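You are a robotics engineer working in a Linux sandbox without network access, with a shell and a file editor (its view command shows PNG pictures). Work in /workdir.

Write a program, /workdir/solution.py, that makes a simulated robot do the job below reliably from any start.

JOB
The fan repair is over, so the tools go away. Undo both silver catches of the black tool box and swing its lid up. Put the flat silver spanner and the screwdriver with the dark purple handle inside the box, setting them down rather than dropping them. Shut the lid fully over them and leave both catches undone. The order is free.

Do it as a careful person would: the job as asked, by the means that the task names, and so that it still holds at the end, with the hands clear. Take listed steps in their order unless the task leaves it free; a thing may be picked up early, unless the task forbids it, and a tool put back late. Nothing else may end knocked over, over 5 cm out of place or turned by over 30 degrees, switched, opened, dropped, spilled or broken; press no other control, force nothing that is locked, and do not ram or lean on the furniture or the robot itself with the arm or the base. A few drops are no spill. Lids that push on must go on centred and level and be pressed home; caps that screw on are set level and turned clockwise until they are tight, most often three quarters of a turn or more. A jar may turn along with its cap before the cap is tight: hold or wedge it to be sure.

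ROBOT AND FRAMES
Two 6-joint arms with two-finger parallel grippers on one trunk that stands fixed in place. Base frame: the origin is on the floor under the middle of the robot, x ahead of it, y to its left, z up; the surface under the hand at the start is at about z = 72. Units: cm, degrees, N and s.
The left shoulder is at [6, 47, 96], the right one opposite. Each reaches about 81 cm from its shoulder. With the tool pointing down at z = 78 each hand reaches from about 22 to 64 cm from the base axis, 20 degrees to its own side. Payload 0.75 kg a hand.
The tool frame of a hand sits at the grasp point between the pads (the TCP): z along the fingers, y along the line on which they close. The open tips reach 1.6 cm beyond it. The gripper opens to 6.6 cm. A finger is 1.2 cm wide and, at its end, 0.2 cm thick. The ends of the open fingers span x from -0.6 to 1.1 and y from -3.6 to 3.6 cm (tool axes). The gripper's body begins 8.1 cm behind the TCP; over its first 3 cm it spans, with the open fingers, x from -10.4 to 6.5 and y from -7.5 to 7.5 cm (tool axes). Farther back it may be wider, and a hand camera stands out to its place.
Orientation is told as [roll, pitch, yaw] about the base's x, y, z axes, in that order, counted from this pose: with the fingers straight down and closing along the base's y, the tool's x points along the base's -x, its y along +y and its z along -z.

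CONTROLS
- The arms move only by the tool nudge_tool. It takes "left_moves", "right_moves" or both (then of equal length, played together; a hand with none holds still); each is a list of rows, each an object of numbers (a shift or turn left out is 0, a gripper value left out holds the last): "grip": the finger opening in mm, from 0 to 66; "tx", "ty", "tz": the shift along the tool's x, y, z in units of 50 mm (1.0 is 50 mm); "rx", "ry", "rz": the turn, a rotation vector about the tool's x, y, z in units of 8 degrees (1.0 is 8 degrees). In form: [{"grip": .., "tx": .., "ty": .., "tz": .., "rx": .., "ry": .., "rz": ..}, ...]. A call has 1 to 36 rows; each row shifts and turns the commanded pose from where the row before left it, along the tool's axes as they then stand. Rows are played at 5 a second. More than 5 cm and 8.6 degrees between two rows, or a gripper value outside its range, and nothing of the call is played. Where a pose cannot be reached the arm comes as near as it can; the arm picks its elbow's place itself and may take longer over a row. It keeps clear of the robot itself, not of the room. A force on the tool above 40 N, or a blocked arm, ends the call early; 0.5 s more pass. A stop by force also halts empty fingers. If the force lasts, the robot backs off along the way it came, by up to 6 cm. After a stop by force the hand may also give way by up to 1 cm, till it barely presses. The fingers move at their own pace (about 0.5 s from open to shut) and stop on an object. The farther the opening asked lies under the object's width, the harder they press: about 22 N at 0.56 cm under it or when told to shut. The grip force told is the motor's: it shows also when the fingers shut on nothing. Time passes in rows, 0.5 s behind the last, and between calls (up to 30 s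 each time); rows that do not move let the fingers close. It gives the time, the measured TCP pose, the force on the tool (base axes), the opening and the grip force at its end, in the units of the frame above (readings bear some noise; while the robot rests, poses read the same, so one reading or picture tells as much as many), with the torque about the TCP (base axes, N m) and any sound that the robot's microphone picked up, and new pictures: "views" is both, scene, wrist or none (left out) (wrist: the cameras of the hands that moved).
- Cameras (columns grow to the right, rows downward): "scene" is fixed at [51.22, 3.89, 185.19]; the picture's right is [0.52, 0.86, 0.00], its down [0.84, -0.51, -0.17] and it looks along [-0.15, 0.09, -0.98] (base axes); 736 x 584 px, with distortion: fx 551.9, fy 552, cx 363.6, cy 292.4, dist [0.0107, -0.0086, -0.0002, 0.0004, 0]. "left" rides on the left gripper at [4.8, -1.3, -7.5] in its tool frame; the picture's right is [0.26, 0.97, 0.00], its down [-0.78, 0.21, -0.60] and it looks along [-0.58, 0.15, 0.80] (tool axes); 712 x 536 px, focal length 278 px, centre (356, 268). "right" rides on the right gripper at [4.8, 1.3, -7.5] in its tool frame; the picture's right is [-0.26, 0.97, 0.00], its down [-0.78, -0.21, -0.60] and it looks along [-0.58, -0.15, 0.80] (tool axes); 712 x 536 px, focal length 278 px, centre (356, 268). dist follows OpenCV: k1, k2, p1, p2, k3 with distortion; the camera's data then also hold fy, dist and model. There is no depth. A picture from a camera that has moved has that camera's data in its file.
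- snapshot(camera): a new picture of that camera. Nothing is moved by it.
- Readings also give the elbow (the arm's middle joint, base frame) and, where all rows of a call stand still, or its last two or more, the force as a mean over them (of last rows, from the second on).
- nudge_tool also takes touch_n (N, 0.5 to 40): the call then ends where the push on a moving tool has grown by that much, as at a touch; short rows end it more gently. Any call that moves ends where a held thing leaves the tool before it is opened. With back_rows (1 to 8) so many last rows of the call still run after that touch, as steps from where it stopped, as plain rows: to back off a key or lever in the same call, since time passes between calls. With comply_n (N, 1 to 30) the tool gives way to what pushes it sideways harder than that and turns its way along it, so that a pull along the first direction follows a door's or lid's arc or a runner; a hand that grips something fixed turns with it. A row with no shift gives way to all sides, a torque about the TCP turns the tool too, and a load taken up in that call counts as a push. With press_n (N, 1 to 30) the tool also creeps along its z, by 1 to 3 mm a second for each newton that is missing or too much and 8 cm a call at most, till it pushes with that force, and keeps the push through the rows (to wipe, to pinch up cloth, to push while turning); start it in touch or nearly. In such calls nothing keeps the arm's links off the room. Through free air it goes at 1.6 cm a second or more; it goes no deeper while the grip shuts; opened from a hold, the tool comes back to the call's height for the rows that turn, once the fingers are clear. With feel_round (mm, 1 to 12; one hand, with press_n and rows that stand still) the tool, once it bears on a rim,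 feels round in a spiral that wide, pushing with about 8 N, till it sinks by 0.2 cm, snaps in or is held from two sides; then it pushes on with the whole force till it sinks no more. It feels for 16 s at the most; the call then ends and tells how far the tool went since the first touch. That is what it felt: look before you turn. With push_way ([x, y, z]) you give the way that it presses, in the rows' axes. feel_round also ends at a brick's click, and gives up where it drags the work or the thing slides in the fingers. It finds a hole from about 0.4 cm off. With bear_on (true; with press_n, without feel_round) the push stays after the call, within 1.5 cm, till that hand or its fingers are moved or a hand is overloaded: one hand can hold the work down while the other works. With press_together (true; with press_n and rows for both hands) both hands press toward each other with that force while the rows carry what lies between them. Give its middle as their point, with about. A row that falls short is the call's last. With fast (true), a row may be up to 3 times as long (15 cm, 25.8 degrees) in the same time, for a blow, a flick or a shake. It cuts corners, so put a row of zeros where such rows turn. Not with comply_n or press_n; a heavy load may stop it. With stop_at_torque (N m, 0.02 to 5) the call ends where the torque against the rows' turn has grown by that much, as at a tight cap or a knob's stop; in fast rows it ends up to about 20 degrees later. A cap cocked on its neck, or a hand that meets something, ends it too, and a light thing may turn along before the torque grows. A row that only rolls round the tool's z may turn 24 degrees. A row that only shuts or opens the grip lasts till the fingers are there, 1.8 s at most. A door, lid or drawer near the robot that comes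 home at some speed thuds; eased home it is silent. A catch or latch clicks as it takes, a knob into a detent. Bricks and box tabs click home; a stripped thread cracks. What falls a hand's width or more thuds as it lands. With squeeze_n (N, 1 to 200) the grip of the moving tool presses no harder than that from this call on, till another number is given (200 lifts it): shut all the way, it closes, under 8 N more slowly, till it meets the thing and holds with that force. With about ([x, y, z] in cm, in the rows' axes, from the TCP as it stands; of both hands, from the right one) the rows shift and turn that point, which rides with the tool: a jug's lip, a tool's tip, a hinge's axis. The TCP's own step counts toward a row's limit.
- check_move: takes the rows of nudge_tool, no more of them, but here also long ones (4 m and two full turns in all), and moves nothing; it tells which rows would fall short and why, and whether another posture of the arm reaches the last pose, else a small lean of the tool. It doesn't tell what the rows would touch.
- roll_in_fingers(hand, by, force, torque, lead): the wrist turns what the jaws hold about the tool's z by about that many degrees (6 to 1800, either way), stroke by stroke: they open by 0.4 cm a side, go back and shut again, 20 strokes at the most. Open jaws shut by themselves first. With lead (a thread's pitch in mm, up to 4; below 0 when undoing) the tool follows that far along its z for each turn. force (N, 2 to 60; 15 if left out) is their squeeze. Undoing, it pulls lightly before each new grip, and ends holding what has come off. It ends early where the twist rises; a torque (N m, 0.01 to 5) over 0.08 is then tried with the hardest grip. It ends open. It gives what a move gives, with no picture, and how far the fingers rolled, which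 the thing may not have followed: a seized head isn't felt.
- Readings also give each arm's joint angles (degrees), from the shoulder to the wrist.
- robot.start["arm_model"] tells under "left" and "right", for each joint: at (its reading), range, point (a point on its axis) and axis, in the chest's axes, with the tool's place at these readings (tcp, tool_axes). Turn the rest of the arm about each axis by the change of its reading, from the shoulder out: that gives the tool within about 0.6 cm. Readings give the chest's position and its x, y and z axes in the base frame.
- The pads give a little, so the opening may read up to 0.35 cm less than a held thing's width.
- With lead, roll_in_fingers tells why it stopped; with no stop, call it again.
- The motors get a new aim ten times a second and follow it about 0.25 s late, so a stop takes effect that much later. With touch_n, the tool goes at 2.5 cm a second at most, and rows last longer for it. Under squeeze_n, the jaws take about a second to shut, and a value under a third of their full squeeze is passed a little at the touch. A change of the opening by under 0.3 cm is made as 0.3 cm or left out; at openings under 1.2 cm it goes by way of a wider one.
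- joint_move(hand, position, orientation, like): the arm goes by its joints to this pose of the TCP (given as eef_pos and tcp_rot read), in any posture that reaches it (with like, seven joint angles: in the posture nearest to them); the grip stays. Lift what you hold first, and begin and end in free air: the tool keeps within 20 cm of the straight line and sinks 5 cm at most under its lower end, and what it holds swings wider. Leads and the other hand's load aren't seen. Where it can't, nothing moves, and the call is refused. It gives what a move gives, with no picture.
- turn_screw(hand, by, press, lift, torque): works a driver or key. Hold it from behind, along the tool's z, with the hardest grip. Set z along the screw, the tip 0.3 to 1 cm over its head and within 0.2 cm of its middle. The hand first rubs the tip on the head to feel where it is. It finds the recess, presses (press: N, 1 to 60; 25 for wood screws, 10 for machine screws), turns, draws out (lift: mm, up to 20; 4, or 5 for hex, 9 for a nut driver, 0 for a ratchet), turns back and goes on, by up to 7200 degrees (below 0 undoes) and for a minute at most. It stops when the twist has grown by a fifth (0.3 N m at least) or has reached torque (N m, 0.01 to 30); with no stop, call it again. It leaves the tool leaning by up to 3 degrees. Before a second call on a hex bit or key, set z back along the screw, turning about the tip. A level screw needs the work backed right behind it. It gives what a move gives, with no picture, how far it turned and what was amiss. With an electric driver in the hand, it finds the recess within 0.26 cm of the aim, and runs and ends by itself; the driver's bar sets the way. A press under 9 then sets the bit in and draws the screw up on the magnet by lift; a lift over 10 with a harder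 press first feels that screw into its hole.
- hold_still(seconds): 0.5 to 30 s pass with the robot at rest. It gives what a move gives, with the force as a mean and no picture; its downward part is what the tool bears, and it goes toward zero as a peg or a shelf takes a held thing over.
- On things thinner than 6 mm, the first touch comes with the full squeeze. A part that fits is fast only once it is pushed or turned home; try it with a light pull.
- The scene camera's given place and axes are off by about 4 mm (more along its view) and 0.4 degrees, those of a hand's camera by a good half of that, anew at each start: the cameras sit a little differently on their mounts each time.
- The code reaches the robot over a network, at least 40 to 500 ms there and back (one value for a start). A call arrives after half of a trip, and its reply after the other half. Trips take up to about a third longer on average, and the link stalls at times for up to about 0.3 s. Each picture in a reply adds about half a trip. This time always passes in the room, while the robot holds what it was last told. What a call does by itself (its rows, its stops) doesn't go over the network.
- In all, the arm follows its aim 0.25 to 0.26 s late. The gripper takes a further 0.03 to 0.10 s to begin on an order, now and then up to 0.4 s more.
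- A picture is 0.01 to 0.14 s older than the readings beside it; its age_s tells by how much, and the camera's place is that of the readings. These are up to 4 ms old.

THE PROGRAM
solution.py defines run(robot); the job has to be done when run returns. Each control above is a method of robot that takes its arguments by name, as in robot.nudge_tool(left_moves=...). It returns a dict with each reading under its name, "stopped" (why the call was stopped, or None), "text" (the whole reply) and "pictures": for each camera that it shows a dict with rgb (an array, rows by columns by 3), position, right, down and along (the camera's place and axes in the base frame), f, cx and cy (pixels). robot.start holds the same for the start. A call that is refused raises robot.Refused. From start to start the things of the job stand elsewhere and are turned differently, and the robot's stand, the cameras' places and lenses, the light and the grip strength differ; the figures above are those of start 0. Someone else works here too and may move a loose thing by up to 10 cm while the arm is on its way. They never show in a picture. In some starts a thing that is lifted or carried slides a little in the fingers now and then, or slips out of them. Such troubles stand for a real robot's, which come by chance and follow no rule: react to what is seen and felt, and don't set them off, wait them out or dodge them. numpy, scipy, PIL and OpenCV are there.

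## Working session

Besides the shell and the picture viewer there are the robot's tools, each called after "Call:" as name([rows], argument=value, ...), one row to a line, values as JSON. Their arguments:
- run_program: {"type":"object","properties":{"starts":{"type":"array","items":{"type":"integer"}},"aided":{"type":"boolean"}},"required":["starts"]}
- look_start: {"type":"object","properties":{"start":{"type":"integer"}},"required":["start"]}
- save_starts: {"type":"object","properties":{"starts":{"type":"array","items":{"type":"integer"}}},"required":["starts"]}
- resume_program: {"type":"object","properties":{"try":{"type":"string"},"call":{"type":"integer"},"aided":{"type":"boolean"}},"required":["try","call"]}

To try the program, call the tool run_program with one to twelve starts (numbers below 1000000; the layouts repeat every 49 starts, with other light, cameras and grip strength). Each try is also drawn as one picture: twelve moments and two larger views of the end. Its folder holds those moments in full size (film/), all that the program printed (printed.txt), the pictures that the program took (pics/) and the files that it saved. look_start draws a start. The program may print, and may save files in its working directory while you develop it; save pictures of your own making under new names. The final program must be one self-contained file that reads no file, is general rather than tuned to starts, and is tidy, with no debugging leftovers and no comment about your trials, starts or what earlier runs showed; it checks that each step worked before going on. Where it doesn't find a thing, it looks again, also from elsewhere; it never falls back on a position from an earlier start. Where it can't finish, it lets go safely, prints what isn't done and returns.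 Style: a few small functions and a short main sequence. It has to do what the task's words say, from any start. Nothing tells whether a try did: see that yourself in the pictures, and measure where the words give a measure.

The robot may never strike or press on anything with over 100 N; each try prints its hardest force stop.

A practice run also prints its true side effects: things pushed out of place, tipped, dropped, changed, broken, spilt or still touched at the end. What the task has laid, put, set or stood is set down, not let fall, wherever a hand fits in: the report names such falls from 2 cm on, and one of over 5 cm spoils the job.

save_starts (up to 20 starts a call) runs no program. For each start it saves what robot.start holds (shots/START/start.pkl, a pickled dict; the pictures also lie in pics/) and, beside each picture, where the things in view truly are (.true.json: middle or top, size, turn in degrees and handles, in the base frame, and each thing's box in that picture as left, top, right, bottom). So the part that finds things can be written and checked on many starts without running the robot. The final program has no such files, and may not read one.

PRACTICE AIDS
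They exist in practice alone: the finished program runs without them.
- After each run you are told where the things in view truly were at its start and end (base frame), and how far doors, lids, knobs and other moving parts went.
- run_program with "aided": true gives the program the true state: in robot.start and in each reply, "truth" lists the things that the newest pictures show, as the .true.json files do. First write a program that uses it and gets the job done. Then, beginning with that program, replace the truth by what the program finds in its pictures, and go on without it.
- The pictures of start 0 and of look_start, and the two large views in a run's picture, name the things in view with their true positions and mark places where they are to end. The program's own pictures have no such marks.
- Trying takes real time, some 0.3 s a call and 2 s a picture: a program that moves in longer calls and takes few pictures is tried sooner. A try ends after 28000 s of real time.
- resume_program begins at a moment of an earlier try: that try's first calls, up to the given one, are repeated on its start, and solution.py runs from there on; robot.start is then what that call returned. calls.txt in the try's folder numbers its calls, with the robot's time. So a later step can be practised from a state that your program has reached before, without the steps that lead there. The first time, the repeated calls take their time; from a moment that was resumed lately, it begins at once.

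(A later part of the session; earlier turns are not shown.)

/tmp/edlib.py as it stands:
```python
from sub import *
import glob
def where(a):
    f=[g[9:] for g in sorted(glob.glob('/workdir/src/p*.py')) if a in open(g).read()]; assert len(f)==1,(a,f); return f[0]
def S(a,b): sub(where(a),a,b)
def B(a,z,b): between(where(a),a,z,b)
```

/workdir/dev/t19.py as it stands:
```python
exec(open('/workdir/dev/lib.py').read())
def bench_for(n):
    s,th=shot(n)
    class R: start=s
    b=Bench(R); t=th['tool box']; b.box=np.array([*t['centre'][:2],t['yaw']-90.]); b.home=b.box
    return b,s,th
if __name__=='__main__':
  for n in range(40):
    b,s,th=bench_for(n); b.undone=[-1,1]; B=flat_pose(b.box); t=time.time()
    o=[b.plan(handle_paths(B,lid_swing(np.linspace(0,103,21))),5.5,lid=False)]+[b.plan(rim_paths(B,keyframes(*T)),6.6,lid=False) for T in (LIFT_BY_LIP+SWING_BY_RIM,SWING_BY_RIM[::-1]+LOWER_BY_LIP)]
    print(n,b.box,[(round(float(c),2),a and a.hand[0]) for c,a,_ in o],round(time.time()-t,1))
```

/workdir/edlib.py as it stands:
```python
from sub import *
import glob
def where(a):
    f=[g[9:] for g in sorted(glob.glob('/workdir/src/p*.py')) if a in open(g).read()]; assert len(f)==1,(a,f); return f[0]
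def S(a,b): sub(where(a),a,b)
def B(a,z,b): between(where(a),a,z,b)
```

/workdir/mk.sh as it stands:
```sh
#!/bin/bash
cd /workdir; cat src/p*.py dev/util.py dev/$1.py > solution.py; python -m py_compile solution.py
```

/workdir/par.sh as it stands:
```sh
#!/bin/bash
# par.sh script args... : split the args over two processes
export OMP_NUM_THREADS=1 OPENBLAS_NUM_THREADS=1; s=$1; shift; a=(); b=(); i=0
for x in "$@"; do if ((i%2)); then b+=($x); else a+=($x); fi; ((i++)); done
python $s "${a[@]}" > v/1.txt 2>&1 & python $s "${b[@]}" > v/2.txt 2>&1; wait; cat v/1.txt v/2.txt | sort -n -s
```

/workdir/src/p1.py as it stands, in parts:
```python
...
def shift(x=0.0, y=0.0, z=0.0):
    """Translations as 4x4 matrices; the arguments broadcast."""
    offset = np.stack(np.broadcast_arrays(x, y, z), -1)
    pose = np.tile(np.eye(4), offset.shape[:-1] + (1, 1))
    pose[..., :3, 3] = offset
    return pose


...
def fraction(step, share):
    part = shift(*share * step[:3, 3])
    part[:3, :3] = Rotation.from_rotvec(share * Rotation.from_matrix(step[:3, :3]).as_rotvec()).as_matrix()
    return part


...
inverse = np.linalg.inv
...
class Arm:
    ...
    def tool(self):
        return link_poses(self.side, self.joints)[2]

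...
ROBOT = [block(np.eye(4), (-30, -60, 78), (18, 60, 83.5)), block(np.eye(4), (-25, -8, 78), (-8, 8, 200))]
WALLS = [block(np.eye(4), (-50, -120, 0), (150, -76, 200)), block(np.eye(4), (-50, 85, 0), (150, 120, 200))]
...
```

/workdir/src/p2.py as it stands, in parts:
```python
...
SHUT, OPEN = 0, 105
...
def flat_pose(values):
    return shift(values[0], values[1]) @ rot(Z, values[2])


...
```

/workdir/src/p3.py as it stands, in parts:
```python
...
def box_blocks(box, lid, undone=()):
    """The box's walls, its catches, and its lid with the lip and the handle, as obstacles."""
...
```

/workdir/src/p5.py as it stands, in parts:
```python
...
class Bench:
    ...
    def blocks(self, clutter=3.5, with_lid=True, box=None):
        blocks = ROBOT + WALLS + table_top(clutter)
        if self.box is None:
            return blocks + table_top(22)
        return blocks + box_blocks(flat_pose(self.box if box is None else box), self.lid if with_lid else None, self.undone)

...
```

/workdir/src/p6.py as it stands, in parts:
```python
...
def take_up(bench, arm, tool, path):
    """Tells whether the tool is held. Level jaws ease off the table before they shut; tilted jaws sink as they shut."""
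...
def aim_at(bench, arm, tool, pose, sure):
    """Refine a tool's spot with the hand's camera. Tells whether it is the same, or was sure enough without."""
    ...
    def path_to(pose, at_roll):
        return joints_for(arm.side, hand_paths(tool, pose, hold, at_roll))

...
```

```bash
cd /workdir && sed -n 28,60p runs/038_start18/trace.txt | cut -c1-200; echo; sed -n 28,60p runs/038_start17/trace.txt | cut -c1-200
```

```text
 look [ 51.31  -5.72 181.39] 105 [0.77, 0.98]
saved s4 t 228.5
== open the lid [ 51.31  -5.72 181.39]
 find spa None [ 32.1  31.1 150. ] 1.14
 next spa l [-10 180] 0 -> [30. -8. 72.] -100 0 6s
 find spa l [ 31.9  31.3 150. ] 1.31
   come_down l 249.2 err [0.  0.  0.3] gap 3.33 ner [35.7, 23.3, 72.4] 152.0 t1 ver [30.1, 5.5, 73.5] 37.0 t0  
   take_up l 250.4 err [-0. -0. -0.] gap 3.29 ner [35.7, 23.3, 72.4] 152.0 t1 ver [30.1, 5.5, 73.5] 37.0 t0  
   take_up l 251.5 err [ 0.1 -0.1  0.2] gap 0.0 ner [35.7, 23.3, 72.4] 152.0 t1 ver [30.1, 5.5, 73.5] 37.0 t0  
 find spa None [ 36.1  23.6 150. ] 1.3
 next spa l [  0 180] 0 -> [32. -6. 72.] 40 -10 5s
 find spa l [ 36.   23.9 150. ] 1.22
   come_down l 277.1 err [ 0.3 -0.3  0.4] gap 3.29 ner [35.7, 23.3, 72.4] 152.0 t1 ver [30.1, 5.5, 73.5] 37.0 t0  
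   take_up l 278.2 err [-0. -0. -0.] gap 3.29 ner [35.7, 23.3, 72.4] 152.0 t1 ver [30.1, 5.5, 73.5] 37.0 t0  
   take_up l 279.4 err [ 0.1  0.2 -0. ] gap 1.26 ner [35.9, 23.6, 72.4] 151.0 t1 ver [30.1, 5.5, 73.5] 37.0 t0  
   come_down l 296.7 err [ 0.3 -0.2  0.2] gap 1.26 ner [32.0, -6.4, 72.6] 41.0 t11 ver [30.1, 5.5, 73.5] 37.0 t0  
   set_down l 298.6 err [ 0.2 -0.3  0.3] gap 3.25 ner [32.1, -6.5, 72.4] 42.0 t1 ver [30.1, 5.5, 73.5] 37.0 t0  
 find spa l [32.5 -6.2 42. ] 1.32
 find spa None [ 32.5  -6.2 222. ] 1.06
 next spa r [-10   0] 0 -> [54.4 -8.6 72.4] 76 -10 4s
 find spa r [ 32.3  -6.4 222. ] 1.34
   come_down r 330.8 err [0.2 0.2 0.2] gap 3.36 ner [32.1, -6.5, 72.4] 42.0 t1 ver [30.1, 5.5, 73.5] 37.0 t0  
   take_up r 331.9 err [0.2 0.3 0.1] gap 3.33 ner [32.1, -6.5, 72.4] 42.0 t1 ver [30.1, 5.5, 73.5] 37.0 t0  
   take_up r 334.3 err [ 0.  -0.1 -0.1] gap 1.26 ner [31.9, -6.3, 72.4] 42.0 t1 ver [30.1, 5.5, 73.5] 37.0 t0  
   come_down r 350.7 err [0.3 0.4 0.7] gap 1.26 ner [54.0, -8.4, 73.2] 77.0 t10 ver [30.1, 5.5, 73.5] 37.0 t0  
   set_down r 352.7 err [0.3 0.1 0.1] gap 3.36 ner [54.2, -8.4, 72.8] 77.0 t1 ver [30.1, 5.5, 73.5] 37.0 t0  
 find spa r [55.4 -6.1 78. ] 0.73
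 find scr None [30.4  5.2 36. ] 0.59
 next scr r [0 0] -10 -> [51.2 -4.2 72.4] 151 -20 5s
 find scr r [30.5  5.5 36. ] 1.19
   come_down r 385.4 err [-0.1 -0.1  0.2] gap 4.44 ner [54.2, -8.4, 72.8] 77.0 t1 ver [30.1, 5.5, 73.5] 37.0 t0  
   take_up r 386.6 err [-0.  -0.   0.1] gap 4.41 ner [54.2, -8.4, 72.8] 77.0 t1 ver [30.1, 5.5, 73.5] 37.0 t0  
   take_up r 387.8 err [-0.  -0.  -0.1] gap 2.55 ner [54.2, -8.4, 72.8] 77.0 t1 ver [30.1, 5.5, 73.5] 37.0 t1  

   swing_by_rim r 245.2 err [-0.   0.  -0.5] gap 0.46 l 100.0 r 100.0 lid 101.7 box [55.5, -5.5, 78.1] -90.0 t0  
   swing_by_rim r 250.2 err [-0.  -0.2  0.2] gap 4.01 l 100.0 r 100.0 lid 105.0 box [56.0, -5.7, 78.1] -88.0 t0  
 look [ 56.17  -5.23 181.55] 105 [0.66, 0.97]
saved s4 t 256.2
== open the lid [ 56.17  -5.23 181.55]
 find spa None [ 38.   25.5 318. ] 0.93
 next spa l [0 0] 0 -> [34.  0. 72.] -100 0 4s
 find spa l [ 38.2  25.3 315. ] 0.96
   come_down l 273.2 err [-0.2  0.1  0. ] gap 3.24 ner [38.2, 25.3, 72.4] -43.0 t1 ver [39.0, -6.5, 73.5] -113.0 t0  
   take_up l 274.4 err [-0.   0.  -0.1] gap 3.26 ner [38.2, 25.3, 72.4] -43.0 t1 ver [39.0, -6.5, 73.5] -113.0 t0  
   take_up l 275.6 err [-0.2 -0.  -0. ] gap 1.25 ner [38.1, 25.2, 72.4] -45.0 t1 ver [39.0, -6.5, 73.5] -113.0 t0  
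   come_down l 290.9 err [ 0.1 -0.2  0.3] gap 1.25 ner [34.3, -0.7, 72.7] -99.0 t0 ver [39.0, -6.5, 73.5] -113.0 t0  
   set_down l 293.1 err [ 0. -0. -0.] gap 3.24 ner [34.2, -0.6, 72.4] -99.0 t1 ver [39.0, -6.5, 73.5] -113.0 t0  
 find spa l [34.2 -0.3 81. ] 0.9
 find spa None [ 34.   -0.5 261. ] 0.76
 next spa r [ 10 180] 0 -> [ 57.4 -14.2  72.4] -73 10 4s
 find spa r [ 34.   -0.8 261. ] 1.45
   come_down r 325.4 err [0.2 0.2 0.4] gap 3.26 ner [34.2, -0.6, 72.4] -99.0 t1 ver [39.0, -6.5, 73.5] -113.0 t0  
   take_up r 326.6 err [-0.1  0.2 -0.1] gap 3.29 ner [34.2, -0.6, 72.4] -99.0 t1 ver [39.0, -6.5, 73.5] -113.0 t0  
   take_up r 329.1 err [0.1 0.1 0.1] gap 1.25 ner [34.5, -0.8, 72.4] -99.0 t1 ver [39.0, -6.5, 73.5] -113.0 t0  
TEXT ['right_force: [-13.2, -7.9, 0.2]', 'right_grip_force: 25.6', 'stopped in row 7 (right hand): the held thing left the tool; the commanded pose is now the measured one'] [ 30.  60.  52.   9.  55. 
   come_down r 341.3 err [0.4 0.2 0.8] gap 0.0 ner [58.3, -14.7, 72.8] -73.0 t1 ver [39.0, -6.5, 73.5] -113.0 t0  NOT OK stopped in row 7 (right hand): the held thing left the tool; the commanded pose
   set_down r 343.1 err [0.2 0.2 0.9] gap 3.31 ner [57.8, -14.9, 72.8] -74.0 t1 ver [39.0, -6.5, 73.5] -113.0 t0  
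 find spa r [ 57.7 -14.4 105. ] 0.99
 find scr None [ 39.  -6. 249.] 0.62
 next scr r [ 10 180] 15 -> [56.1 -3.7 72.4] 151 -30 8s
 find scr r [ 39.3  -6.4 246. ] 1.26
   come_down r 377.5 err [0.4 0.7 1.6] gap 4.39 ner [57.9, -14.8, 72.8] -74.0 t1 ver [39.9, -6.9, 73.3] -113.0 t30  
   take_up r 378.7 err [0.3 0.3 0.3] gap 4.39 ner [57.9, -14.8, 72.8] -74.0 t1 ver [39.9, -6.9, 73.3] -113.0 t30  
   take_up r 381.2 err [-0.   0.1  0.2] gap 2.47 ner [57.9, -14.8, 72.8] -74.0 t1 ver [39.6, -7.0, 73.4] -116.0 t42  
   come_down r 397.5 err [0.5 0.4 1.2] gap 2.47 ner [57.9, -14.8, 72.8] -74.0 t1 ver [55.9, -1.9, 73.5] 150.0 t90  
   set_down r 399.7 err [0.3 0.4 0.4] gap 4.37 ner [57.9, -14.8, 72.8] -74.0 t1 ver [56.2, -1.7, 73.7] 150.0 t90  
 find scr r [ 56.5  -2.  153. ] 1.48
```

```bash
cd /workdir && grep -n "" runs/038_start26/trace.txt | sed -n 110,160p | cut -c1-200; grep -l thud runs/03[4-8]*/trace.txt; grep -h thud runs/03[4-8]*/trace.txt
```

```text
110: find scr r [ 30.5   8.6 252. ] 0.97
111:   swing_by_handle r 983.9 err [0.2 0.  0.1] gap 2.21 l 100.0 r 100.0 lid 100.5 box [50.2, -18.8, 78.1] 78.0 t0  
112:   swing_by_handle r 991.5 err [ 0.1  0.1 -0.1] gap 2.21 l 100.0 r 100.0 lid 41.3 box [50.2, -18.8, 78.1] 78.0 t0  
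113:   swing_by_handle r 999.0 err [-0.1  0.2  0. ] gap 2.21 l 100.0 r 100.0 lid -0.0 box [50.1, -18.9, 78.1] 78.0 t0 heard: thud 
114:   swing_by_handle r 1000.4 err [ 0.3 -0.3  0.2] gap 5.5 l 100.0 r 100.0 lid -0.0 box [50.1, -18.9, 78.1] 78.0 t0  
115: look [ 50.47 -18.47 -12.36] 0 [0.86, 0.3]
116: wait scr l [ 10 180] 0 -> [32. 20. 72.] 40 0 18s
117:MOVED spanner [ 48.2 -15.4  72.8] [ 50.7 -16.   72.8] slide_box 1051.2
118:   slide_box r 1051.2 err [-0.  -0.1  0.2] gap 6.51 l 100.0 r 100.0 lid -0.0 box [52.9, -19.3, 78.1] 83.0 t0  
119:   slide_box r 1054.8 err [ 0.1 -0.  -0.1] gap 6.51 l 100.0 r 100.0 lid -0.0 box [52.9, -19.3, 78.1] 83.0 t0  
120: look [ 53.27 -18.94  -6.95] 0 [0.86, 0.28]
121: wait scr r [ 30 180] 20 -> [ 54.1 -28.1  72.4] -66 10 4s
122: find scr None [ 30.6   8.2 255. ] 0.77
123: wait scr r [ 30 180] 20 -> [ 54.2 -28.1  72.4] -66 10 4s
124:   swing_by_handle r 1091.2 err [ 0.  -0.1 -0.2] gap 2.17 l 100.0 r 100.0 lid -0.0 box [52.9, -19.3, 78.1] 83.0 t0  
125:   swing_by_handle r 1098.8 err [ 0.2 -0.1 -0.2] gap 2.17 l 100.0 r 100.0 lid 39.6 box [52.9, -19.3, 78.1] 83.0 t0  
126:   swing_by_handle r 1106.4 err [ 0.1 -0.2 -0.2] gap 2.17 l 100.0 r 100.0 lid 90.2 box [52.9, -19.3, 78.1] 83.0 t0  
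127:   swing_by_handle r 1108.7 err [ 0.1 -0.2 -0.3] gap 2.17 l 100.0 r 100.0 lid 102.9 box [52.9, -19.3, 78.1] 83.0 t0  
128:   swing_by_handle r 1110.1 err [-0.1  0.2 -0.1] gap 5.47 l 100.0 r 100.0 lid 105.0 box [52.9, -19.3, 78.1] 83.0 t0  
129: find scr None [ 30.6   8.2 255. ] 0.76
130: next scr r [ 30 180] 15 -> [ 49.3 -25.9  72.4] -126 -30 12s
131:MOVED tape measure [46.3 -9.7 75.7] [ 48.2 -10.6  75.7] travel 1141.6
132:MOVED pliers [ 55.4 -11.8  73.2] [ 57.4 -11.8  73.2] travel 1141.6
133: find scr r [ 30.4   8.3 252. ] 0.97
134:   come_down r 1154.2 err [0.1 0.3 0.5] gap 4.58 ner [50.6, -16.0, 72.8] 68.0 t1 ver [30.1, 7.9, 73.3] -107.0 t30  
135:   take_up r 1155.5 err [0.  0.3 0.2] gap 4.58 ner [50.6, -16.0, 72.8] 68.0 t1 ver [30.1, 7.9, 73.3] -107.0 t30  
136:   take_up r 1158.7 err [ 0.  -0.1 -0. ] gap 2.75 ner [50.6, -16.0, 72.8] 68.0 t1 ver [30.2, 7.8, 73.3] -107.0 t30  
137:MOVED masking tape [ 47.9 -29.7  73.6] [ 51.7 -30.3  73.6] travel 1177.3
138:   come_down r 1186.3 err [0.5 0.5 1.5] gap 2.48 ner [50.6, -16.0, 72.8] 68.0 t1 ver [49.4, -26.3, 76.4] -120.0 t34  
139:   set_down r 1188.4 err [0.  0.5 0.4] gap 4.37 ner [50.5, -16.0, 72.8] 67.0 t1 ver [48.7, -24.9, 73.7] -127.0 t30  
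140: find scr r [ 49.7 -23.7 234. ] 0.89
141:saved s5 t 1199.2
142:== put the tools in [ 53.16 -18.76  -6.78]
143:   swing_by_handle r 1213.3 err [ 0.2 -0.1 -0.1] gap 2.17 l 100.0 r 100.0 lid 101.6 box [52.5, -19.3, 78.1] 83.0 t0  
144:   swing_by_handle r 1220.8 err [-0.2 -0.1 -0.3] gap 2.17 l 100.0 r 100.0 lid 47.3 box [52.5, -19.3, 78.1] 83.0 t0  
145:   swing_by_handle r 1228.4 err [-0.3  0.  -0.3] gap 2.17 l 100.0 r 100.0 lid 4.2 box [52.5, -19.3, 78.1] 83.0 t0  
146:   swing_by_handle r 1231.2 err [-0.3 -0.  -0.3] gap 2.17 l 100.0 r 100.0 lid 0.1 box [52.5, -19.3, 78.1] 83.0 t0  
147:   swing_by_handle r 1232.5 err [ 0.2 -0.1  0.2] gap 5.47 l 100.0 r 100.0 lid -0.0 box [52.5, -19.3, 78.1] 83.0 t0  
148: look [ 52.77 -18.95  -6.9 ] 0 [0.86, 0.28]
149:MOVED spanner [ 50.  -16.   72.8] [ 46.8 -16.3  72.8] slide_box 1269.5
150:MOVED tool box [ 52.5 -19.3  78.1] [ 49.5 -19.5  78.1] slide_box 1269.5
151:MOVED cross-head screwdriver [ 48.3 -24.9  73.7] [ 45.6 -25.3  73.7] slide_box 1269.5
152:MOVED tape measure [ 47.6 -10.6  75.7] [ 44.2 -11.   75.7] slide_box 1269.5
153:MOVED pliers [ 57.  -11.8  73.2] [ 53.6 -11.8  73.2] slide_box 1269.5
154:MOVED masking tape [ 51.6 -30.9  73.6] [ 49.3 -31.2  73.6] slide_box 1269.5
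155:   slide_box r 1269.5 err [ 0.2 -0.2  0.1] gap 6.58 l 100.0 r 100.0 lid -0.0 box [49.5, -19.5, 78.1] 86.0 t0  
156:   slide_box r 1273.3 err [ 0.2 -0.1  0.4] gap 6.57 l 100.0 r 100.0 lid -0.0 box [49.5, -19.5, 78.1] 86.0 t0  
157: look [ 49.71 -19.13  -3.5 ] 0 [0.87, 0.29]
158:saved s6 t 1278.5
159:== shut the lid [ 49.71 -19.13  -3.5 ]
160:Both tools are in the box, the lid is shut and the catches are undone.
runs/037_start17/trace.txt
runs/038_start26/trace.txt
   swing_by_rim r 381.3 err [-0.  -0.2 -0.3] gap 6.6 l 100.0 r 100.0 lid -0.0 box [54.7, -6.5, 78.1] -91.0 t0 heard: thud 
   swing_by_handle r 999.0 err [-0.1  0.2  0. ] gap 2.21 l 100.0 r 100.0 lid -0.0 box [50.1, -18.9, 78.1] 78.0 t0 heard: thud 
```

```bash
cd /workdir && grep -H "left the tool" runs/*/trace.txt runs/*/printed.txt | grep -v TEXT | cut -c1-260; cat > /tmp/ed.py <<'E'
from edlib import *
B('    if not aim_at(bench, arm, tool, path_to','    try:\n        if not set_down','''    planned = tool.rest
    if not aim_at(bench, arm, tool, path_to(planned, roll)[0], sure):
        return
    sources = (path_to(planned @ fraction(inverse(planned) @ tool.rest, share), roll) for share in np.linspace(1, 0, 6))
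    source = next(path for path in sources if not np.isnan(path).any())     # as near to the refined spot as is in reach
    if not take_up(bench, arm, tool, source):
        return
''')
S('''    play = 1.0 if bench.lid == SHUT else 0.0        # the box may shift while it is opened
    now, later = bench.blocks(-5), ROBOT + WALLS + [(pose, half + play) for pose, half in opened]
''','''    now = later = bench.blocks(-5)
    if bench.lid == SHUT:       # the box may shift while it is opened, most of all towards its front
        later = ROBOT + WALLS + [(pose, half + 1) for pose, half in opened]
        later += box_blocks(flat_pose(bench.box) @ shift(1.8), None, (-1, 1))
''')
E
PYTHONPATH=/workdir python /tmp/ed.py; ./mk.sh e20; timeout 560 ./par.sh dev/t23.py 0 1 2 3 4 5 7 8 9 10 11 13 14 15 17 18 19 21
```

```text
runs/028_start3/trace.txt:   take_up l 223.8 err [ 0.1 -0.  -7.1] gap 0.0 ner [30.6, 31.2, 72.4] -148.0 t1 ver [25.9, 4.2, 73.5] 72.0 t0  NOT OK stopped in row 6 (left hand): the held thing left the tool; the commanded pose is now the measured one
runs/028_start33/trace.txt:   take_up l 147.4 err [ 0.1  0.1 -0. ] gap 0.0 ner [51.0, 26.9, 72.4] -96.0 t1 ver [35.0, -3.9, 73.5] -90.0 t0 heard: thud NOT OK stopped in row 12 (left hand): the held thing left the tool; the commanded pose is now the measured on
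runs/037_start1/trace.txt:   come_down l 325.0 err [ 0.  -0.3  0.7] gap 0.0 ner [47.3, -9.0, 73.6] -143.0 t6 ver [31.8, 26.3, 73.5] 113.0 t0  NOT OK stopped in row 7 (left hand): the held thing left the tool; the commanded pose is now the measured one
runs/038_start17/trace.txt:   come_down r 341.3 err [0.4 0.2 0.8] gap 0.0 ner [58.3, -14.7, 72.8] -73.0 t1 ver [39.0, -6.5, 73.5] -113.0 t0  NOT OK stopped in row 7 (right hand): the held thing left the tool; the commanded pose is now the measured one
runs/017_start21/printed.txt:  swing_by_rim r 246.1 n 10 err [ 4.94 -0.88 -0.53] gap 6.39 l 100.0 r 100.0 lid 4.5 box [51.6, 0.0, 78.1] -97.0 t0  NOT OK stopped in row 5 (right hand): the held thing left the tool; the commanded pose is now the measured one
0 71s | S sc l 0,10>0 42,22,-140 | open | O sp l -10,0>-10 26,12,-80 | O sp r 20,0>10 BOX 0,-2,150 | O sc l 0,0>0 30,18,40 | O sc r -20,15>10 BOX -2,6,90
1 40s | open | O sp l -20,3>-10 BOX -0,-1,150 | O sc l -10,-20>30 BOX -3,3,75
2 43s | S sc l 30,35>10 26,16,100 | S sc l 0,0>10 24,22,100 | open | O sp l -10,0>30 BOX -3,2,60 | O sc l -10,10>30 BOX -3,3,75
3 40s | S sc l 0,10>0 36,28,60 | open | O sp l -20,0>-20 BOX -0,-2,150 | O sc l -20,0>30 BOX -2,4,75
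4 17s | open | O sp l -20,0>-20 BOX 0,-2,165 | O sc r 10,20>10 BOX -2,6,90
5 30s | open | O sp l 0,0>0 46,22,40 | O sp l -20,0>-30 BOX 0,-3,165 | O sc r 30,5>-10 BOX 0,-1,-30
7 60s | open | O sp l 10,0>0 28,6,-160 | O sp r 10,0>0 BOX -0,-1,150 | O sc r 20,-15>10 BOX -2,5,75
8 37s | open | O sp l -10,0>0 54,34,80 | O sp l -20,0>-20 BOX 0,-2,150 | O sc r -10,-30>-10 BOX 3,-2,-60
9 27s | S sc r 20,15>0 30,-16,-60 | open | O sp l -20,0>-20 BOX 0,-2,165 | O sc r 10,-5>10 BOX -2,6,90
10 45s | S sc l 0,15>0 30,12,100 | open | O sp l 0,0>0 28,4,-80 | O sp r 10,0>10 BOX 0,-2,150 | O sc r -10,-15>10 BOX -2,6,90
11 46s | S sc l 10,5>0 42,24,-140 | open | O sp l 0,-6>0 28,4,60 | O sp r -10,0>10 BOX 0,0,165 | O sc l 0,0>0 30,8,60 | O sc r -10,5>-20 BOX 1,-2,-45
13 29s | open | O sp l 0,0>0 28,16,-100 | O sp r 30,0>0 BOX -3,-2,60 | O sc l -20,10>30 BOX -4,0,75
14 40s | S sc l 0,35>0 48,30,80 | open | O sp l 20,0>10 BOX 0,-1,-30 | O sc l -10,0>30 BOX -3,3,75
15 33s | open | O sp l -10,0>0 30,12,-100 | O sp r 20,0>10 BOX 0,-2,150 | O sc r 10,15>10 BOX -2,4,75
17 22s | open | O sp l 0,0>0 36,0,-100 | O sp r 10,0>10 BOX -1,9,105 | O sc r 10,35>-30 BOX 0,-2,-30
18 59s | S sc l 0,0>0 48,32,100 | open | O sp l -10,0>0 42,36,100 | O sp l -20,0>-20 BOX 0,-2,165 | O sc l -10,0>0 32,12,40 | O sc r -10,0>-20 BOX 1,-2,-45
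19 26s | S sc l 0,20>0 44,32,-160 | open | O sp l -20,0>-10 BOX 0,-2,150 | O sc l -10,0>30 BOX -3,4,75
21 45s | open | O sp l 0,0>0 34,0,-80 | O sp r 10,0>10 BOX 0,9,105 | O sc l 0,-5>0 36,6,80 | O sc r -10,0>-10 BOX -2,6,-105
```

Call:
run_program(starts=[25,28,30,31,32,34,36,37,38,39], aided=true)

```text
start 25: the program ran to its end; ended at 485 s after 137 calls; force stops 0; side effects: none; picture: runs/039_start25/film.png
truly, at the start (base frame, cm): left tool box catch middle [45.0, 3.8, 84.3], turned to 0.0 degrees (shut 0.0, open 100.0); right tool box catch middle [44.6, -18.6, 84.3], turned to 0.0 degrees (shut 0.0, open 100.0); tool box lid middle [56.0, -7.6, 88.7], turned to -0.0 degrees (shut 0.0, open 105.0); spanner middle [41.8, 22.0, 72.4], turned 94.0 degrees; tool box middle [56.1, -7.6, 78.1], turned -91.0 degrees; cross-head screwdriver middle [31.5, 7.5, 73.5], turned 108.0 degrees
truly, at the end (base frame, cm): left tool box catch middle [43.4, 2.8, 81.4], turned to 100.0 degrees (shut 0.0, open 100.0); right tool box catch middle [43.3, -19.6, 81.4], turned to 100.0 degrees (shut 0.0, open 100.0); tool box lid middle [55.8, -8.5, 88.7], turned to -0.0 degrees (shut 0.0, open 105.0); spanner middle [56.1, -8.5, 72.8], turned -29.0 degrees; tool box middle [55.8, -8.5, 78.1], turned -90.0 degrees; cross-head screwdriver middle [58.2, -14.6, 74.4], turned -111.0 degrees
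truly, parts that move: left tool box catch turns from 0 (shut) to 100 (open) degrees: 0 at the start, 0 to 100 on the way, 100 at the end; right tool box catch turns from 0 (shut) to 100 (open) degrees: 0 at the start, 0 to 100 on the way, 100 at the end; tool box lid turns from 0 (shut) to 105 (open) degrees: -0 at the start, -0 to 105 on the way, -0 at the end; right table drawer slides from 0 (shut) to 300 (open) mm: 0 at the start, 0 to 0 on the way, 0 at the end; left table drawer slides from 0 (shut) to 300 (open) mm: 0 at the start, 0 to 0 on the way, 0 at the end
Both tools are in the box, the lid is shut and the catches are undone.

start 28: the program ran to its end; ended at 477 s after 130 calls; force stops 0; side effects: none; picture: runs/039_start28/film.png
truly, at the start (base frame, cm): left tool box catch middle [39.6, 11.2, 84.3], turned to 0.0 degrees (shut 0.0, open 100.0); right tool box catch middle [39.6, -11.2, 84.3], turned to 0.0 degrees (shut 0.0, open 100.0); tool box lid middle [50.8, 0.0, 88.7], turned to -0.0 degrees (shut 0.0, open 105.0); spanner middle [38.3, 32.8, 72.4], turned -18.0 degrees; tool box middle [50.9, 0.0, 78.1], turned -90.0 degrees; cross-head screwdriver middle [28.6, 16.5, 73.5], turned -42.0 degrees
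truly, at the end (base frame, cm): left tool box catch middle [38.6, 12.2, 81.4], turned to 100.0 degrees (shut 0.0, open 100.0); right tool box catch middle [38.2, -10.2, 81.4], turned to 100.0 degrees (shut 0.0, open 100.0); tool box lid middle [50.9, 0.8, 88.7], turned to -0.0 degrees (shut 0.0, open 105.0); spanner middle [54.7, -3.0, 72.8], turned 62.0 degrees; tool box middle [50.9, 0.8, 78.1], turned -91.0 degrees; cross-head screwdriver middle [51.9, -5.9, 73.7], turned -93.0 degrees
truly, parts that move: left tool box catch turns from 0 (shut) to 100 (open) degrees: 0 at the start, 0 to 100 on the way, 100 at the end; right tool box catch turns from 0 (shut) to 100 (open) degrees: 0 at the start, 0 to 100 on the way, 100 at the end; tool box lid turns from 0 (shut) to 105 (open) degrees: -0 at the start, -0 to 105 on the way, -0 at the end; right table drawer slides from 0 (shut) to 300 (open) mm: 0 at the start, 0 to 0 on the way, 0 at the end; rim ring clip turns from 0 (shut) to 80 (open) degrees: 80 at the start, 80 to 80 on the way, 80 at the end
Both tools are in the box, the lid is shut and the catches are undone.

start 30: the program ran to its end; ended at 382 s after 116 calls; force stops 0; side effects: none; picture: runs/039_start30/film.png
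truly, at the start (base frame, cm): left tool box catch middle [44.6, 11.2, 84.3], turned to 0.0 degrees (shut 0.0, open 100.0); right tool box catch middle [44.6, -11.2, 84.3], turned to 0.0 degrees (shut 0.0, open 100.0); tool box lid middle [55.8, 0.0, 88.7], turned to -0.0 degrees (shut 0.0, open 105.0); spanner middle [46.7, 40.9, 72.4], turned 104.0 degrees; tool box middle [55.9, 0.0, 78.1], turned -90.0 degrees; cross-head screwdriver middle [36.0, 6.3, 73.5], turned 72.0 degrees
truly, at the end (base frame, cm): left tool box catch middle [43.1, 10.6, 81.4], turned to 100.0 degrees (shut 0.0, open 100.0); right tool box catch middle [43.3, -11.8, 81.4], turned to 100.0 degrees (shut 0.0, open 100.0); tool box lid middle [55.7, -0.5, 88.7], turned to -0.0 degrees (shut 0.0, open 105.0); spanner middle [55.7, 0.8, 72.8], turned -27.0 degrees; tool box middle [55.8, -0.5, 78.1], turned -90.0 degrees
truly, parts that move: left tool box catch turns from 0 (shut) to 100 (open) degrees: 0 at the start, 0 to 100 on the way, 100 at the end; right tool box catch turns from 0 (shut) to 100 (open) degrees: 0 at the start, 0 to 100 on the way, 100 at the end; tool box lid turns from 0 (shut) to 105 (open) degrees: -0 at the start, -0 to 105 on the way, -0 at the end; right table drawer slides from 0 (shut) to 300 (open) mm: 0 at the start, 0 to 0 on the way, 0 at the end; rim ring clip turns from 0 (shut) to 80 (open) degrees: 80 at the start, 80 to 80 on the way, 80 at the end
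Both tools are in the box, the lid is shut and the catches are undone.

start 31: the program ran to its end; ended at 403 s after 116 calls; force stops 0; side effects: none; picture: runs/039_start31/film.png
truly, at the start (base frame, cm): left tool box catch middle [39.1, 11.3, 84.3], turned to 0.0 degrees (shut 0.0, open 100.0); right tool box catch middle [34.7, -10.7, 84.3], turned to 0.0 degrees (shut 0.0, open 100.0); tool box lid middle [47.9, -1.9, 88.7], turned to -0.0 degrees (shut 0.0, open 105.0); spanner middle [33.2, 43.0, 72.4], turned -170.0 degrees; tool box middle [48.0, -1.9, 78.1], turned -101.0 degrees; cross-head screwdriver middle [27.3, 25.0, 73.5], turned 74.0 degrees
truly, at the end (base frame, cm): left tool box catch middle [37.2, 10.6, 81.4], turned to 100.0 degrees (shut 0.0, open 100.0); right tool box catch middle [33.3, -11.5, 81.4], turned to 100.0 degrees (shut 0.0, open 100.0); tool box lid middle [47.5, -2.6, 88.7], turned to -0.0 degrees (shut 0.0, open 105.0); spanner middle [50.7, -5.3, 72.8], turned -131.0 degrees; tool box middle [47.6, -2.6, 78.1], turned -100.0 degrees; cross-head screwdriver middle [49.9, -8.0, 74.3], turned -112.0 degrees
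truly, parts that move: left tool box catch turns from 0 (shut) to 100 (open) degrees: 0 at the start, 0 to 100 on the way, 100 at the end; right tool box catch turns from 0 (shut) to 100 (open) degrees: 0 at the start, 0 to 100 on the way, 100 at the end; tool box lid turns from 0 (shut) to 105 (open) degrees: -0 at the start, -0 to 105 on the way, -0 at the end; right table drawer slides from 0 (shut) to 300 (open) mm: 0 at the start, 0 to 0 on the way, 0 at the end; left table drawer slides from 0 (shut) to 300 (open) mm: 0 at the start, 0 to 0 on the way, 0 at the end; rim ring clip turns from 0 (shut) to 80 (open) degrees: 80 at the start, 80 to 80 on the way, 80 at the end
Both tools are in the box, the lid is shut and the catches are undone.

start 32: the program ran to its end; ended at 1453 s after 347 calls; force stops 0; side effects: none; picture: runs/039_start32/film.png
truly, at the start (base frame, cm): left tool box catch middle [35.4, 10.4, 84.3], turned to 0.0 degrees (shut 0.0, open 100.0); right tool box catch middle [40.1, -11.5, 84.3], turned to 0.0 degrees (shut 0.0, open 100.0); tool box lid middle [48.7, 1.8, 88.7], turned to -0.0 degrees (shut 0.0, open 105.0); spanner middle [35.0, 55.1, 72.4], turned -113.0 degrees; tool box middle [48.8, 1.8, 78.1], turned -78.0 degrees; cross-head screwdriver middle [26.5, 27.9, 73.5], turned 68.0 degrees
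truly, at the end (base frame, cm): left tool box catch middle [36.3, 9.4, 81.4], turned to 100.0 degrees (shut 0.0, open 100.0); right tool box catch middle [43.2, -11.9, 81.4], turned to 100.0 degrees (shut 0.0, open 100.0); tool box lid middle [68.4, 8.0, 93.8], turned to 105.0 degrees (shut 0.0, open 105.0); spanner middle [56.0, 2.3, 72.8], turned -102.0 degrees; tool box middle [51.7, 2.6, 78.1], turned -72.0 degrees
truly, parts that move: left tool box catch turns from 0 (shut) to 100 (open) degrees: 0 at the start, 0 to 100 on the way, 100 at the end; right tool box catch turns from 0 (shut) to 100 (open) degrees: 0 at the start, 0 to 100 on the way, 100 at the end; tool box lid turns from 0 (shut) to 105 (open) degrees: -0 at the start, -0 to 105 on the way, 105 at the end; right table drawer slides from 0 (shut) to 300 (open) mm: 0 at the start, 0 to 0 on the way, 0 at the end; left table drawer slides from 0 (shut) to 300 (open) mm: 0 at the start, 0 to 0 on the way, 0 at the end; rim ring clip turns from 0 (shut) to 80 (open) degrees: 80 at the start, 80 to 80 on the way, 80 at the end
Stopped: the screwdriver could not be brought into the box. Not done: put the tools in, shut the lid.

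start 34: the program ran to its end; ended at 457 s after 133 calls; force stops 0; side effects: none; picture: runs/039_start34/film.png
truly, at the start (base frame, cm): left tool box catch middle [35.3, 9.8, 84.3], turned to 0.0 degrees (shut 0.0, open 100.0); right tool box catch middle [34.0, -12.5, 84.3], turned to 0.0 degrees (shut 0.0, open 100.0); tool box lid middle [45.8, -2.0, 88.7], turned to -0.0 degrees (shut 0.0, open 105.0); spanner middle [28.0, 30.0, 72.4], turned 134.0 degrees; tool box middle [45.9, -2.0, 78.1], turned -93.0 degrees; cross-head screwdriver middle [30.0, 11.1, 73.5], turned -90.0 degrees
truly, at the end (base frame, cm): left tool box catch middle [33.0, 9.4, 81.4], turned to 100.0 degrees (shut 0.0, open 100.0); right tool box catch middle [32.2, -13.0, 81.4], turned to 100.0 degrees (shut 0.0, open 100.0); tool box lid middle [45.0, -2.2, 88.7], turned to -0.0 degrees (shut 0.0, open 105.0); spanner middle [48.4, -4.3, 72.8], turned -122.0 degrees; tool box middle [45.1, -2.2, 78.1], turned -92.0 degrees; cross-head screwdriver middle [46.1, -9.0, 74.1], turned -92.0 degrees
truly, parts that move: left tool box catch turns from 0 (shut) to 100 (open) degrees: 0 at the start, 0 to 100 on the way, 100 at the end; right tool box catch turns from 0 (shut) to 100 (open) degrees: 0 at the start, 0 to 100 on the way, 100 at the end; tool box lid turns from 0 (shut) to 105 (open) degrees: -0 at the start, -0 to 105 on the way, -0 at the end; right table drawer slides from 0 (shut) to 300 (open) mm: 0 at the start, 0 to 0 on the way, 0 at the end
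Both tools are in the box, the lid is shut and the catches are undone.

start 36: the program ran to its end; ended at 368 s after 116 calls; force stops 0; side effects: none; picture: runs/039_start36/film.png
truly, at the start (base frame, cm): left tool box catch middle [44.6, 11.2, 84.3], turned to 0.0 degrees (shut 0.0, open 100.0); right tool box catch middle [44.6, -11.2, 84.3], turned to 0.0 degrees (shut 0.0, open 100.0); tool box lid middle [55.8, 0.0, 88.7], turned to -0.0 degrees (shut 0.0, open 105.0); spanner middle [33.5, 25.2, 72.4], turned 89.0 degrees; tool box middle [55.9, 0.0, 78.1], turned -90.0 degrees; cross-head screwdriver middle [34.1, 3.9, 73.5], turned 75.0 degrees
truly, at the end (base frame, cm): left tool box catch middle [43.6, 12.0, 81.4], turned to 100.0 degrees (shut 0.0, open 100.0); right tool box catch middle [43.3, -10.4, 81.4], turned to 100.0 degrees (shut 0.0, open 100.0); tool box lid middle [55.9, 0.6, 88.7], turned to -0.0 degrees (shut 0.0, open 105.0); spanner middle [56.4, 1.8, 72.8], turned -16.0 degrees; tool box middle [55.9, 0.6, 78.1], turned -91.0 degrees
truly, parts that move: left tool box catch turns from 0 (shut) to 100 (open) degrees: 0 at the start, 0 to 100 on the way, 100 at the end; right tool box catch turns from 0 (shut) to 100 (open) degrees: 0 at the start, 0 to 100 on the way, 100 at the end; tool box lid turns from 0 (shut) to 105 (open) degrees: -0 at the start, -0 to 105 on the way, -0 at the end; right table drawer slides from 0 (shut) to 300 (open) mm: 0 at the start, 0 to 0 on the way, 0 at the end
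Both tools are in the box, the lid is shut and the catches are undone.

start 37: the program ran to its end; ended at 535 s after 159 calls; force stops 0; side effects: none; picture: runs/039_start37/film.png
truly, at the start (base frame, cm): left tool box catch middle [39.6, 6.2, 84.3], turned to 0.0 degrees (shut 0.0, open 100.0); right tool box catch middle [39.6, -16.2, 84.3], turned to 0.0 degrees (shut 0.0, open 100.0); tool box lid middle [50.8, -5.0, 88.7], turned to -0.0 degrees (shut 0.0, open 105.0); spanner middle [28.4, 38.1, 72.4], turned -92.0 degrees; tool box middle [50.9, -5.0, 78.1], turned -90.0 degrees; cross-head screwdriver middle [32.3, -2.4, 73.5], turned -73.0 degrees
truly, at the end (base frame, cm): left tool box catch middle [37.9, 5.2, 81.4], turned to 100.0 degrees (shut 0.0, open 100.0); right tool box catch middle [38.4, -17.2, 81.4], turned to 100.0 degrees (shut 0.0, open 100.0); tool box lid middle [50.6, -5.7, 88.7], turned to -0.0 degrees (shut 0.0, open 105.0); spanner middle [53.2, -7.3, 72.8], turned 76.0 degrees; tool box middle [50.7, -5.7, 78.1], turned -89.0 degrees; cross-head screwdriver middle [54.1, -10.4, 73.7], turned -113.0 degrees
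truly, parts that move: left tool box catch turns from 0 (shut) to 100 (open) degrees: 0 at the start, 0 to 100 on the way, 100 at the end; right tool box catch turns from 0 (shut) to 100 (open) degrees: 0 at the start, 0 to 100 on the way, 100 at the end; tool box lid turns from 0 (shut) to 105 (open) degrees: -0 at the start, -0 to 105 on the way, -0 at the end
Both tools are in the box, the lid is shut and the catches are undone.

start 38: the program ran to its end; ended at 412 s after 131 calls; force stops 0; side effects: none; picture: runs/039_start38/film.png
truly, at the start (base frame, cm): left tool box catch middle [35.5, 10.5, 84.3], turned to 0.0 degrees (shut 0.0, open 100.0); right tool box catch middle [34.9, -11.9, 84.3], turned to 0.0 degrees (shut 0.0, open 100.0); tool box lid middle [46.4, -1.0, 88.7], turned to -0.0 degrees (shut 0.0, open 105.0); spanner middle [42.0, 26.6, 72.4], turned -2.0 degrees; tool box middle [46.5, -1.0, 78.1], turned -92.0 degrees; cross-head screwdriver middle [27.1, -2.8, 73.5], turned -108.0 degrees
truly, at the end (base frame, cm): left tool box catch middle [33.8, 9.2, 81.4], turned to 100.0 degrees (shut 0.0, open 100.0); right tool box catch middle [34.1, -13.2, 81.4], turned to 100.0 degrees (shut 0.0, open 100.0); tool box lid middle [46.4, -1.8, 88.7], turned to -0.0 degrees (shut 0.0, open 105.0); spanner middle [49.9, -5.7, 72.8], turned 77.0 degrees; tool box middle [46.4, -1.8, 78.1], turned -89.0 degrees; cross-head screwdriver middle [48.1, -8.0, 73.7], turned -95.0 degrees
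truly, parts that move: left tool box catch turns from 0 (shut) to 100 (open) degrees: 0 at the start, 0 to 100 on the way, 100 at the end; right tool box catch turns from 0 (shut) to 100 (open) degrees: 0 at the start, 0 to 100 on the way, 100 at the end; tool box lid turns from 0 (shut) to 105 (open) degrees: -0 at the start, -0 to 105 on the way, -0 at the end
Both tools are in the box, the lid is shut and the catches are undone.

start 39: the program ran to its end; ended at 426 s after 123 calls; force stops 0; side effects: none; picture: runs/039_start39/film.png
truly, at the start (base frame, cm): left tool box catch middle [44.6, 11.2, 84.3], turned to 0.0 degrees (shut 0.0, open 100.0); right tool box catch middle [44.6, -11.2, 84.3], turned to 0.0 degrees (shut 0.0, open 100.0); tool box lid middle [55.8, 0.0, 88.7], turned to -0.0 degrees (shut 0.0, open 105.0); spanner middle [37.2, 40.0, 72.4], turned 92.0 degrees; tool box middle [55.9, 0.0, 78.1], turned -90.0 degrees; cross-head screwdriver middle [36.2, 12.4, 73.5], turned 102.0 degrees
truly, at the end (base frame, cm): left tool box catch middle [43.0, 10.7, 81.4], turned to 100.0 degrees (shut 0.0, open 100.0); right tool box catch middle [42.9, -11.7, 81.4], turned to 100.0 degrees (shut 0.0, open 100.0); tool box lid middle [55.4, -0.6, 88.7], turned to -0.0 degrees (shut 0.0, open 105.0); spanner middle [55.1, 0.8, 72.8], turned -29.0 degrees; tool box middle [55.4, -0.6, 78.1], turned -90.0 degrees
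truly, parts that move: left tool box catch turns from 0 (shut) to 100 (open) degrees: 0 at the start, 0 to 100 on the way, 100 at the end; right tool box catch turns from 0 (shut) to 100 (open) degrees: 0 at the start, 0 to 100 on the way, 100 at the end; tool box lid turns from 0 (shut) to 105 (open) degrees: -0 at the start, -0 to 105 on the way, -0 at the end; right table drawer slides from 0 (shut) to 300 (open) mm: 0 at the start, 0 to 0 on the way, 0 at the end; left table drawer slides from 0 (shut) to 300 (open) mm: 0 at the start, 0 to 0 on the way, 0 at the end; rim ring clip turns from 0 (shut) to 80 (open) degrees: 80 at the start, 80 to 80 on the way, 80 at the end
Both tools are in the box, the lid is shut and the catches are undone.
```

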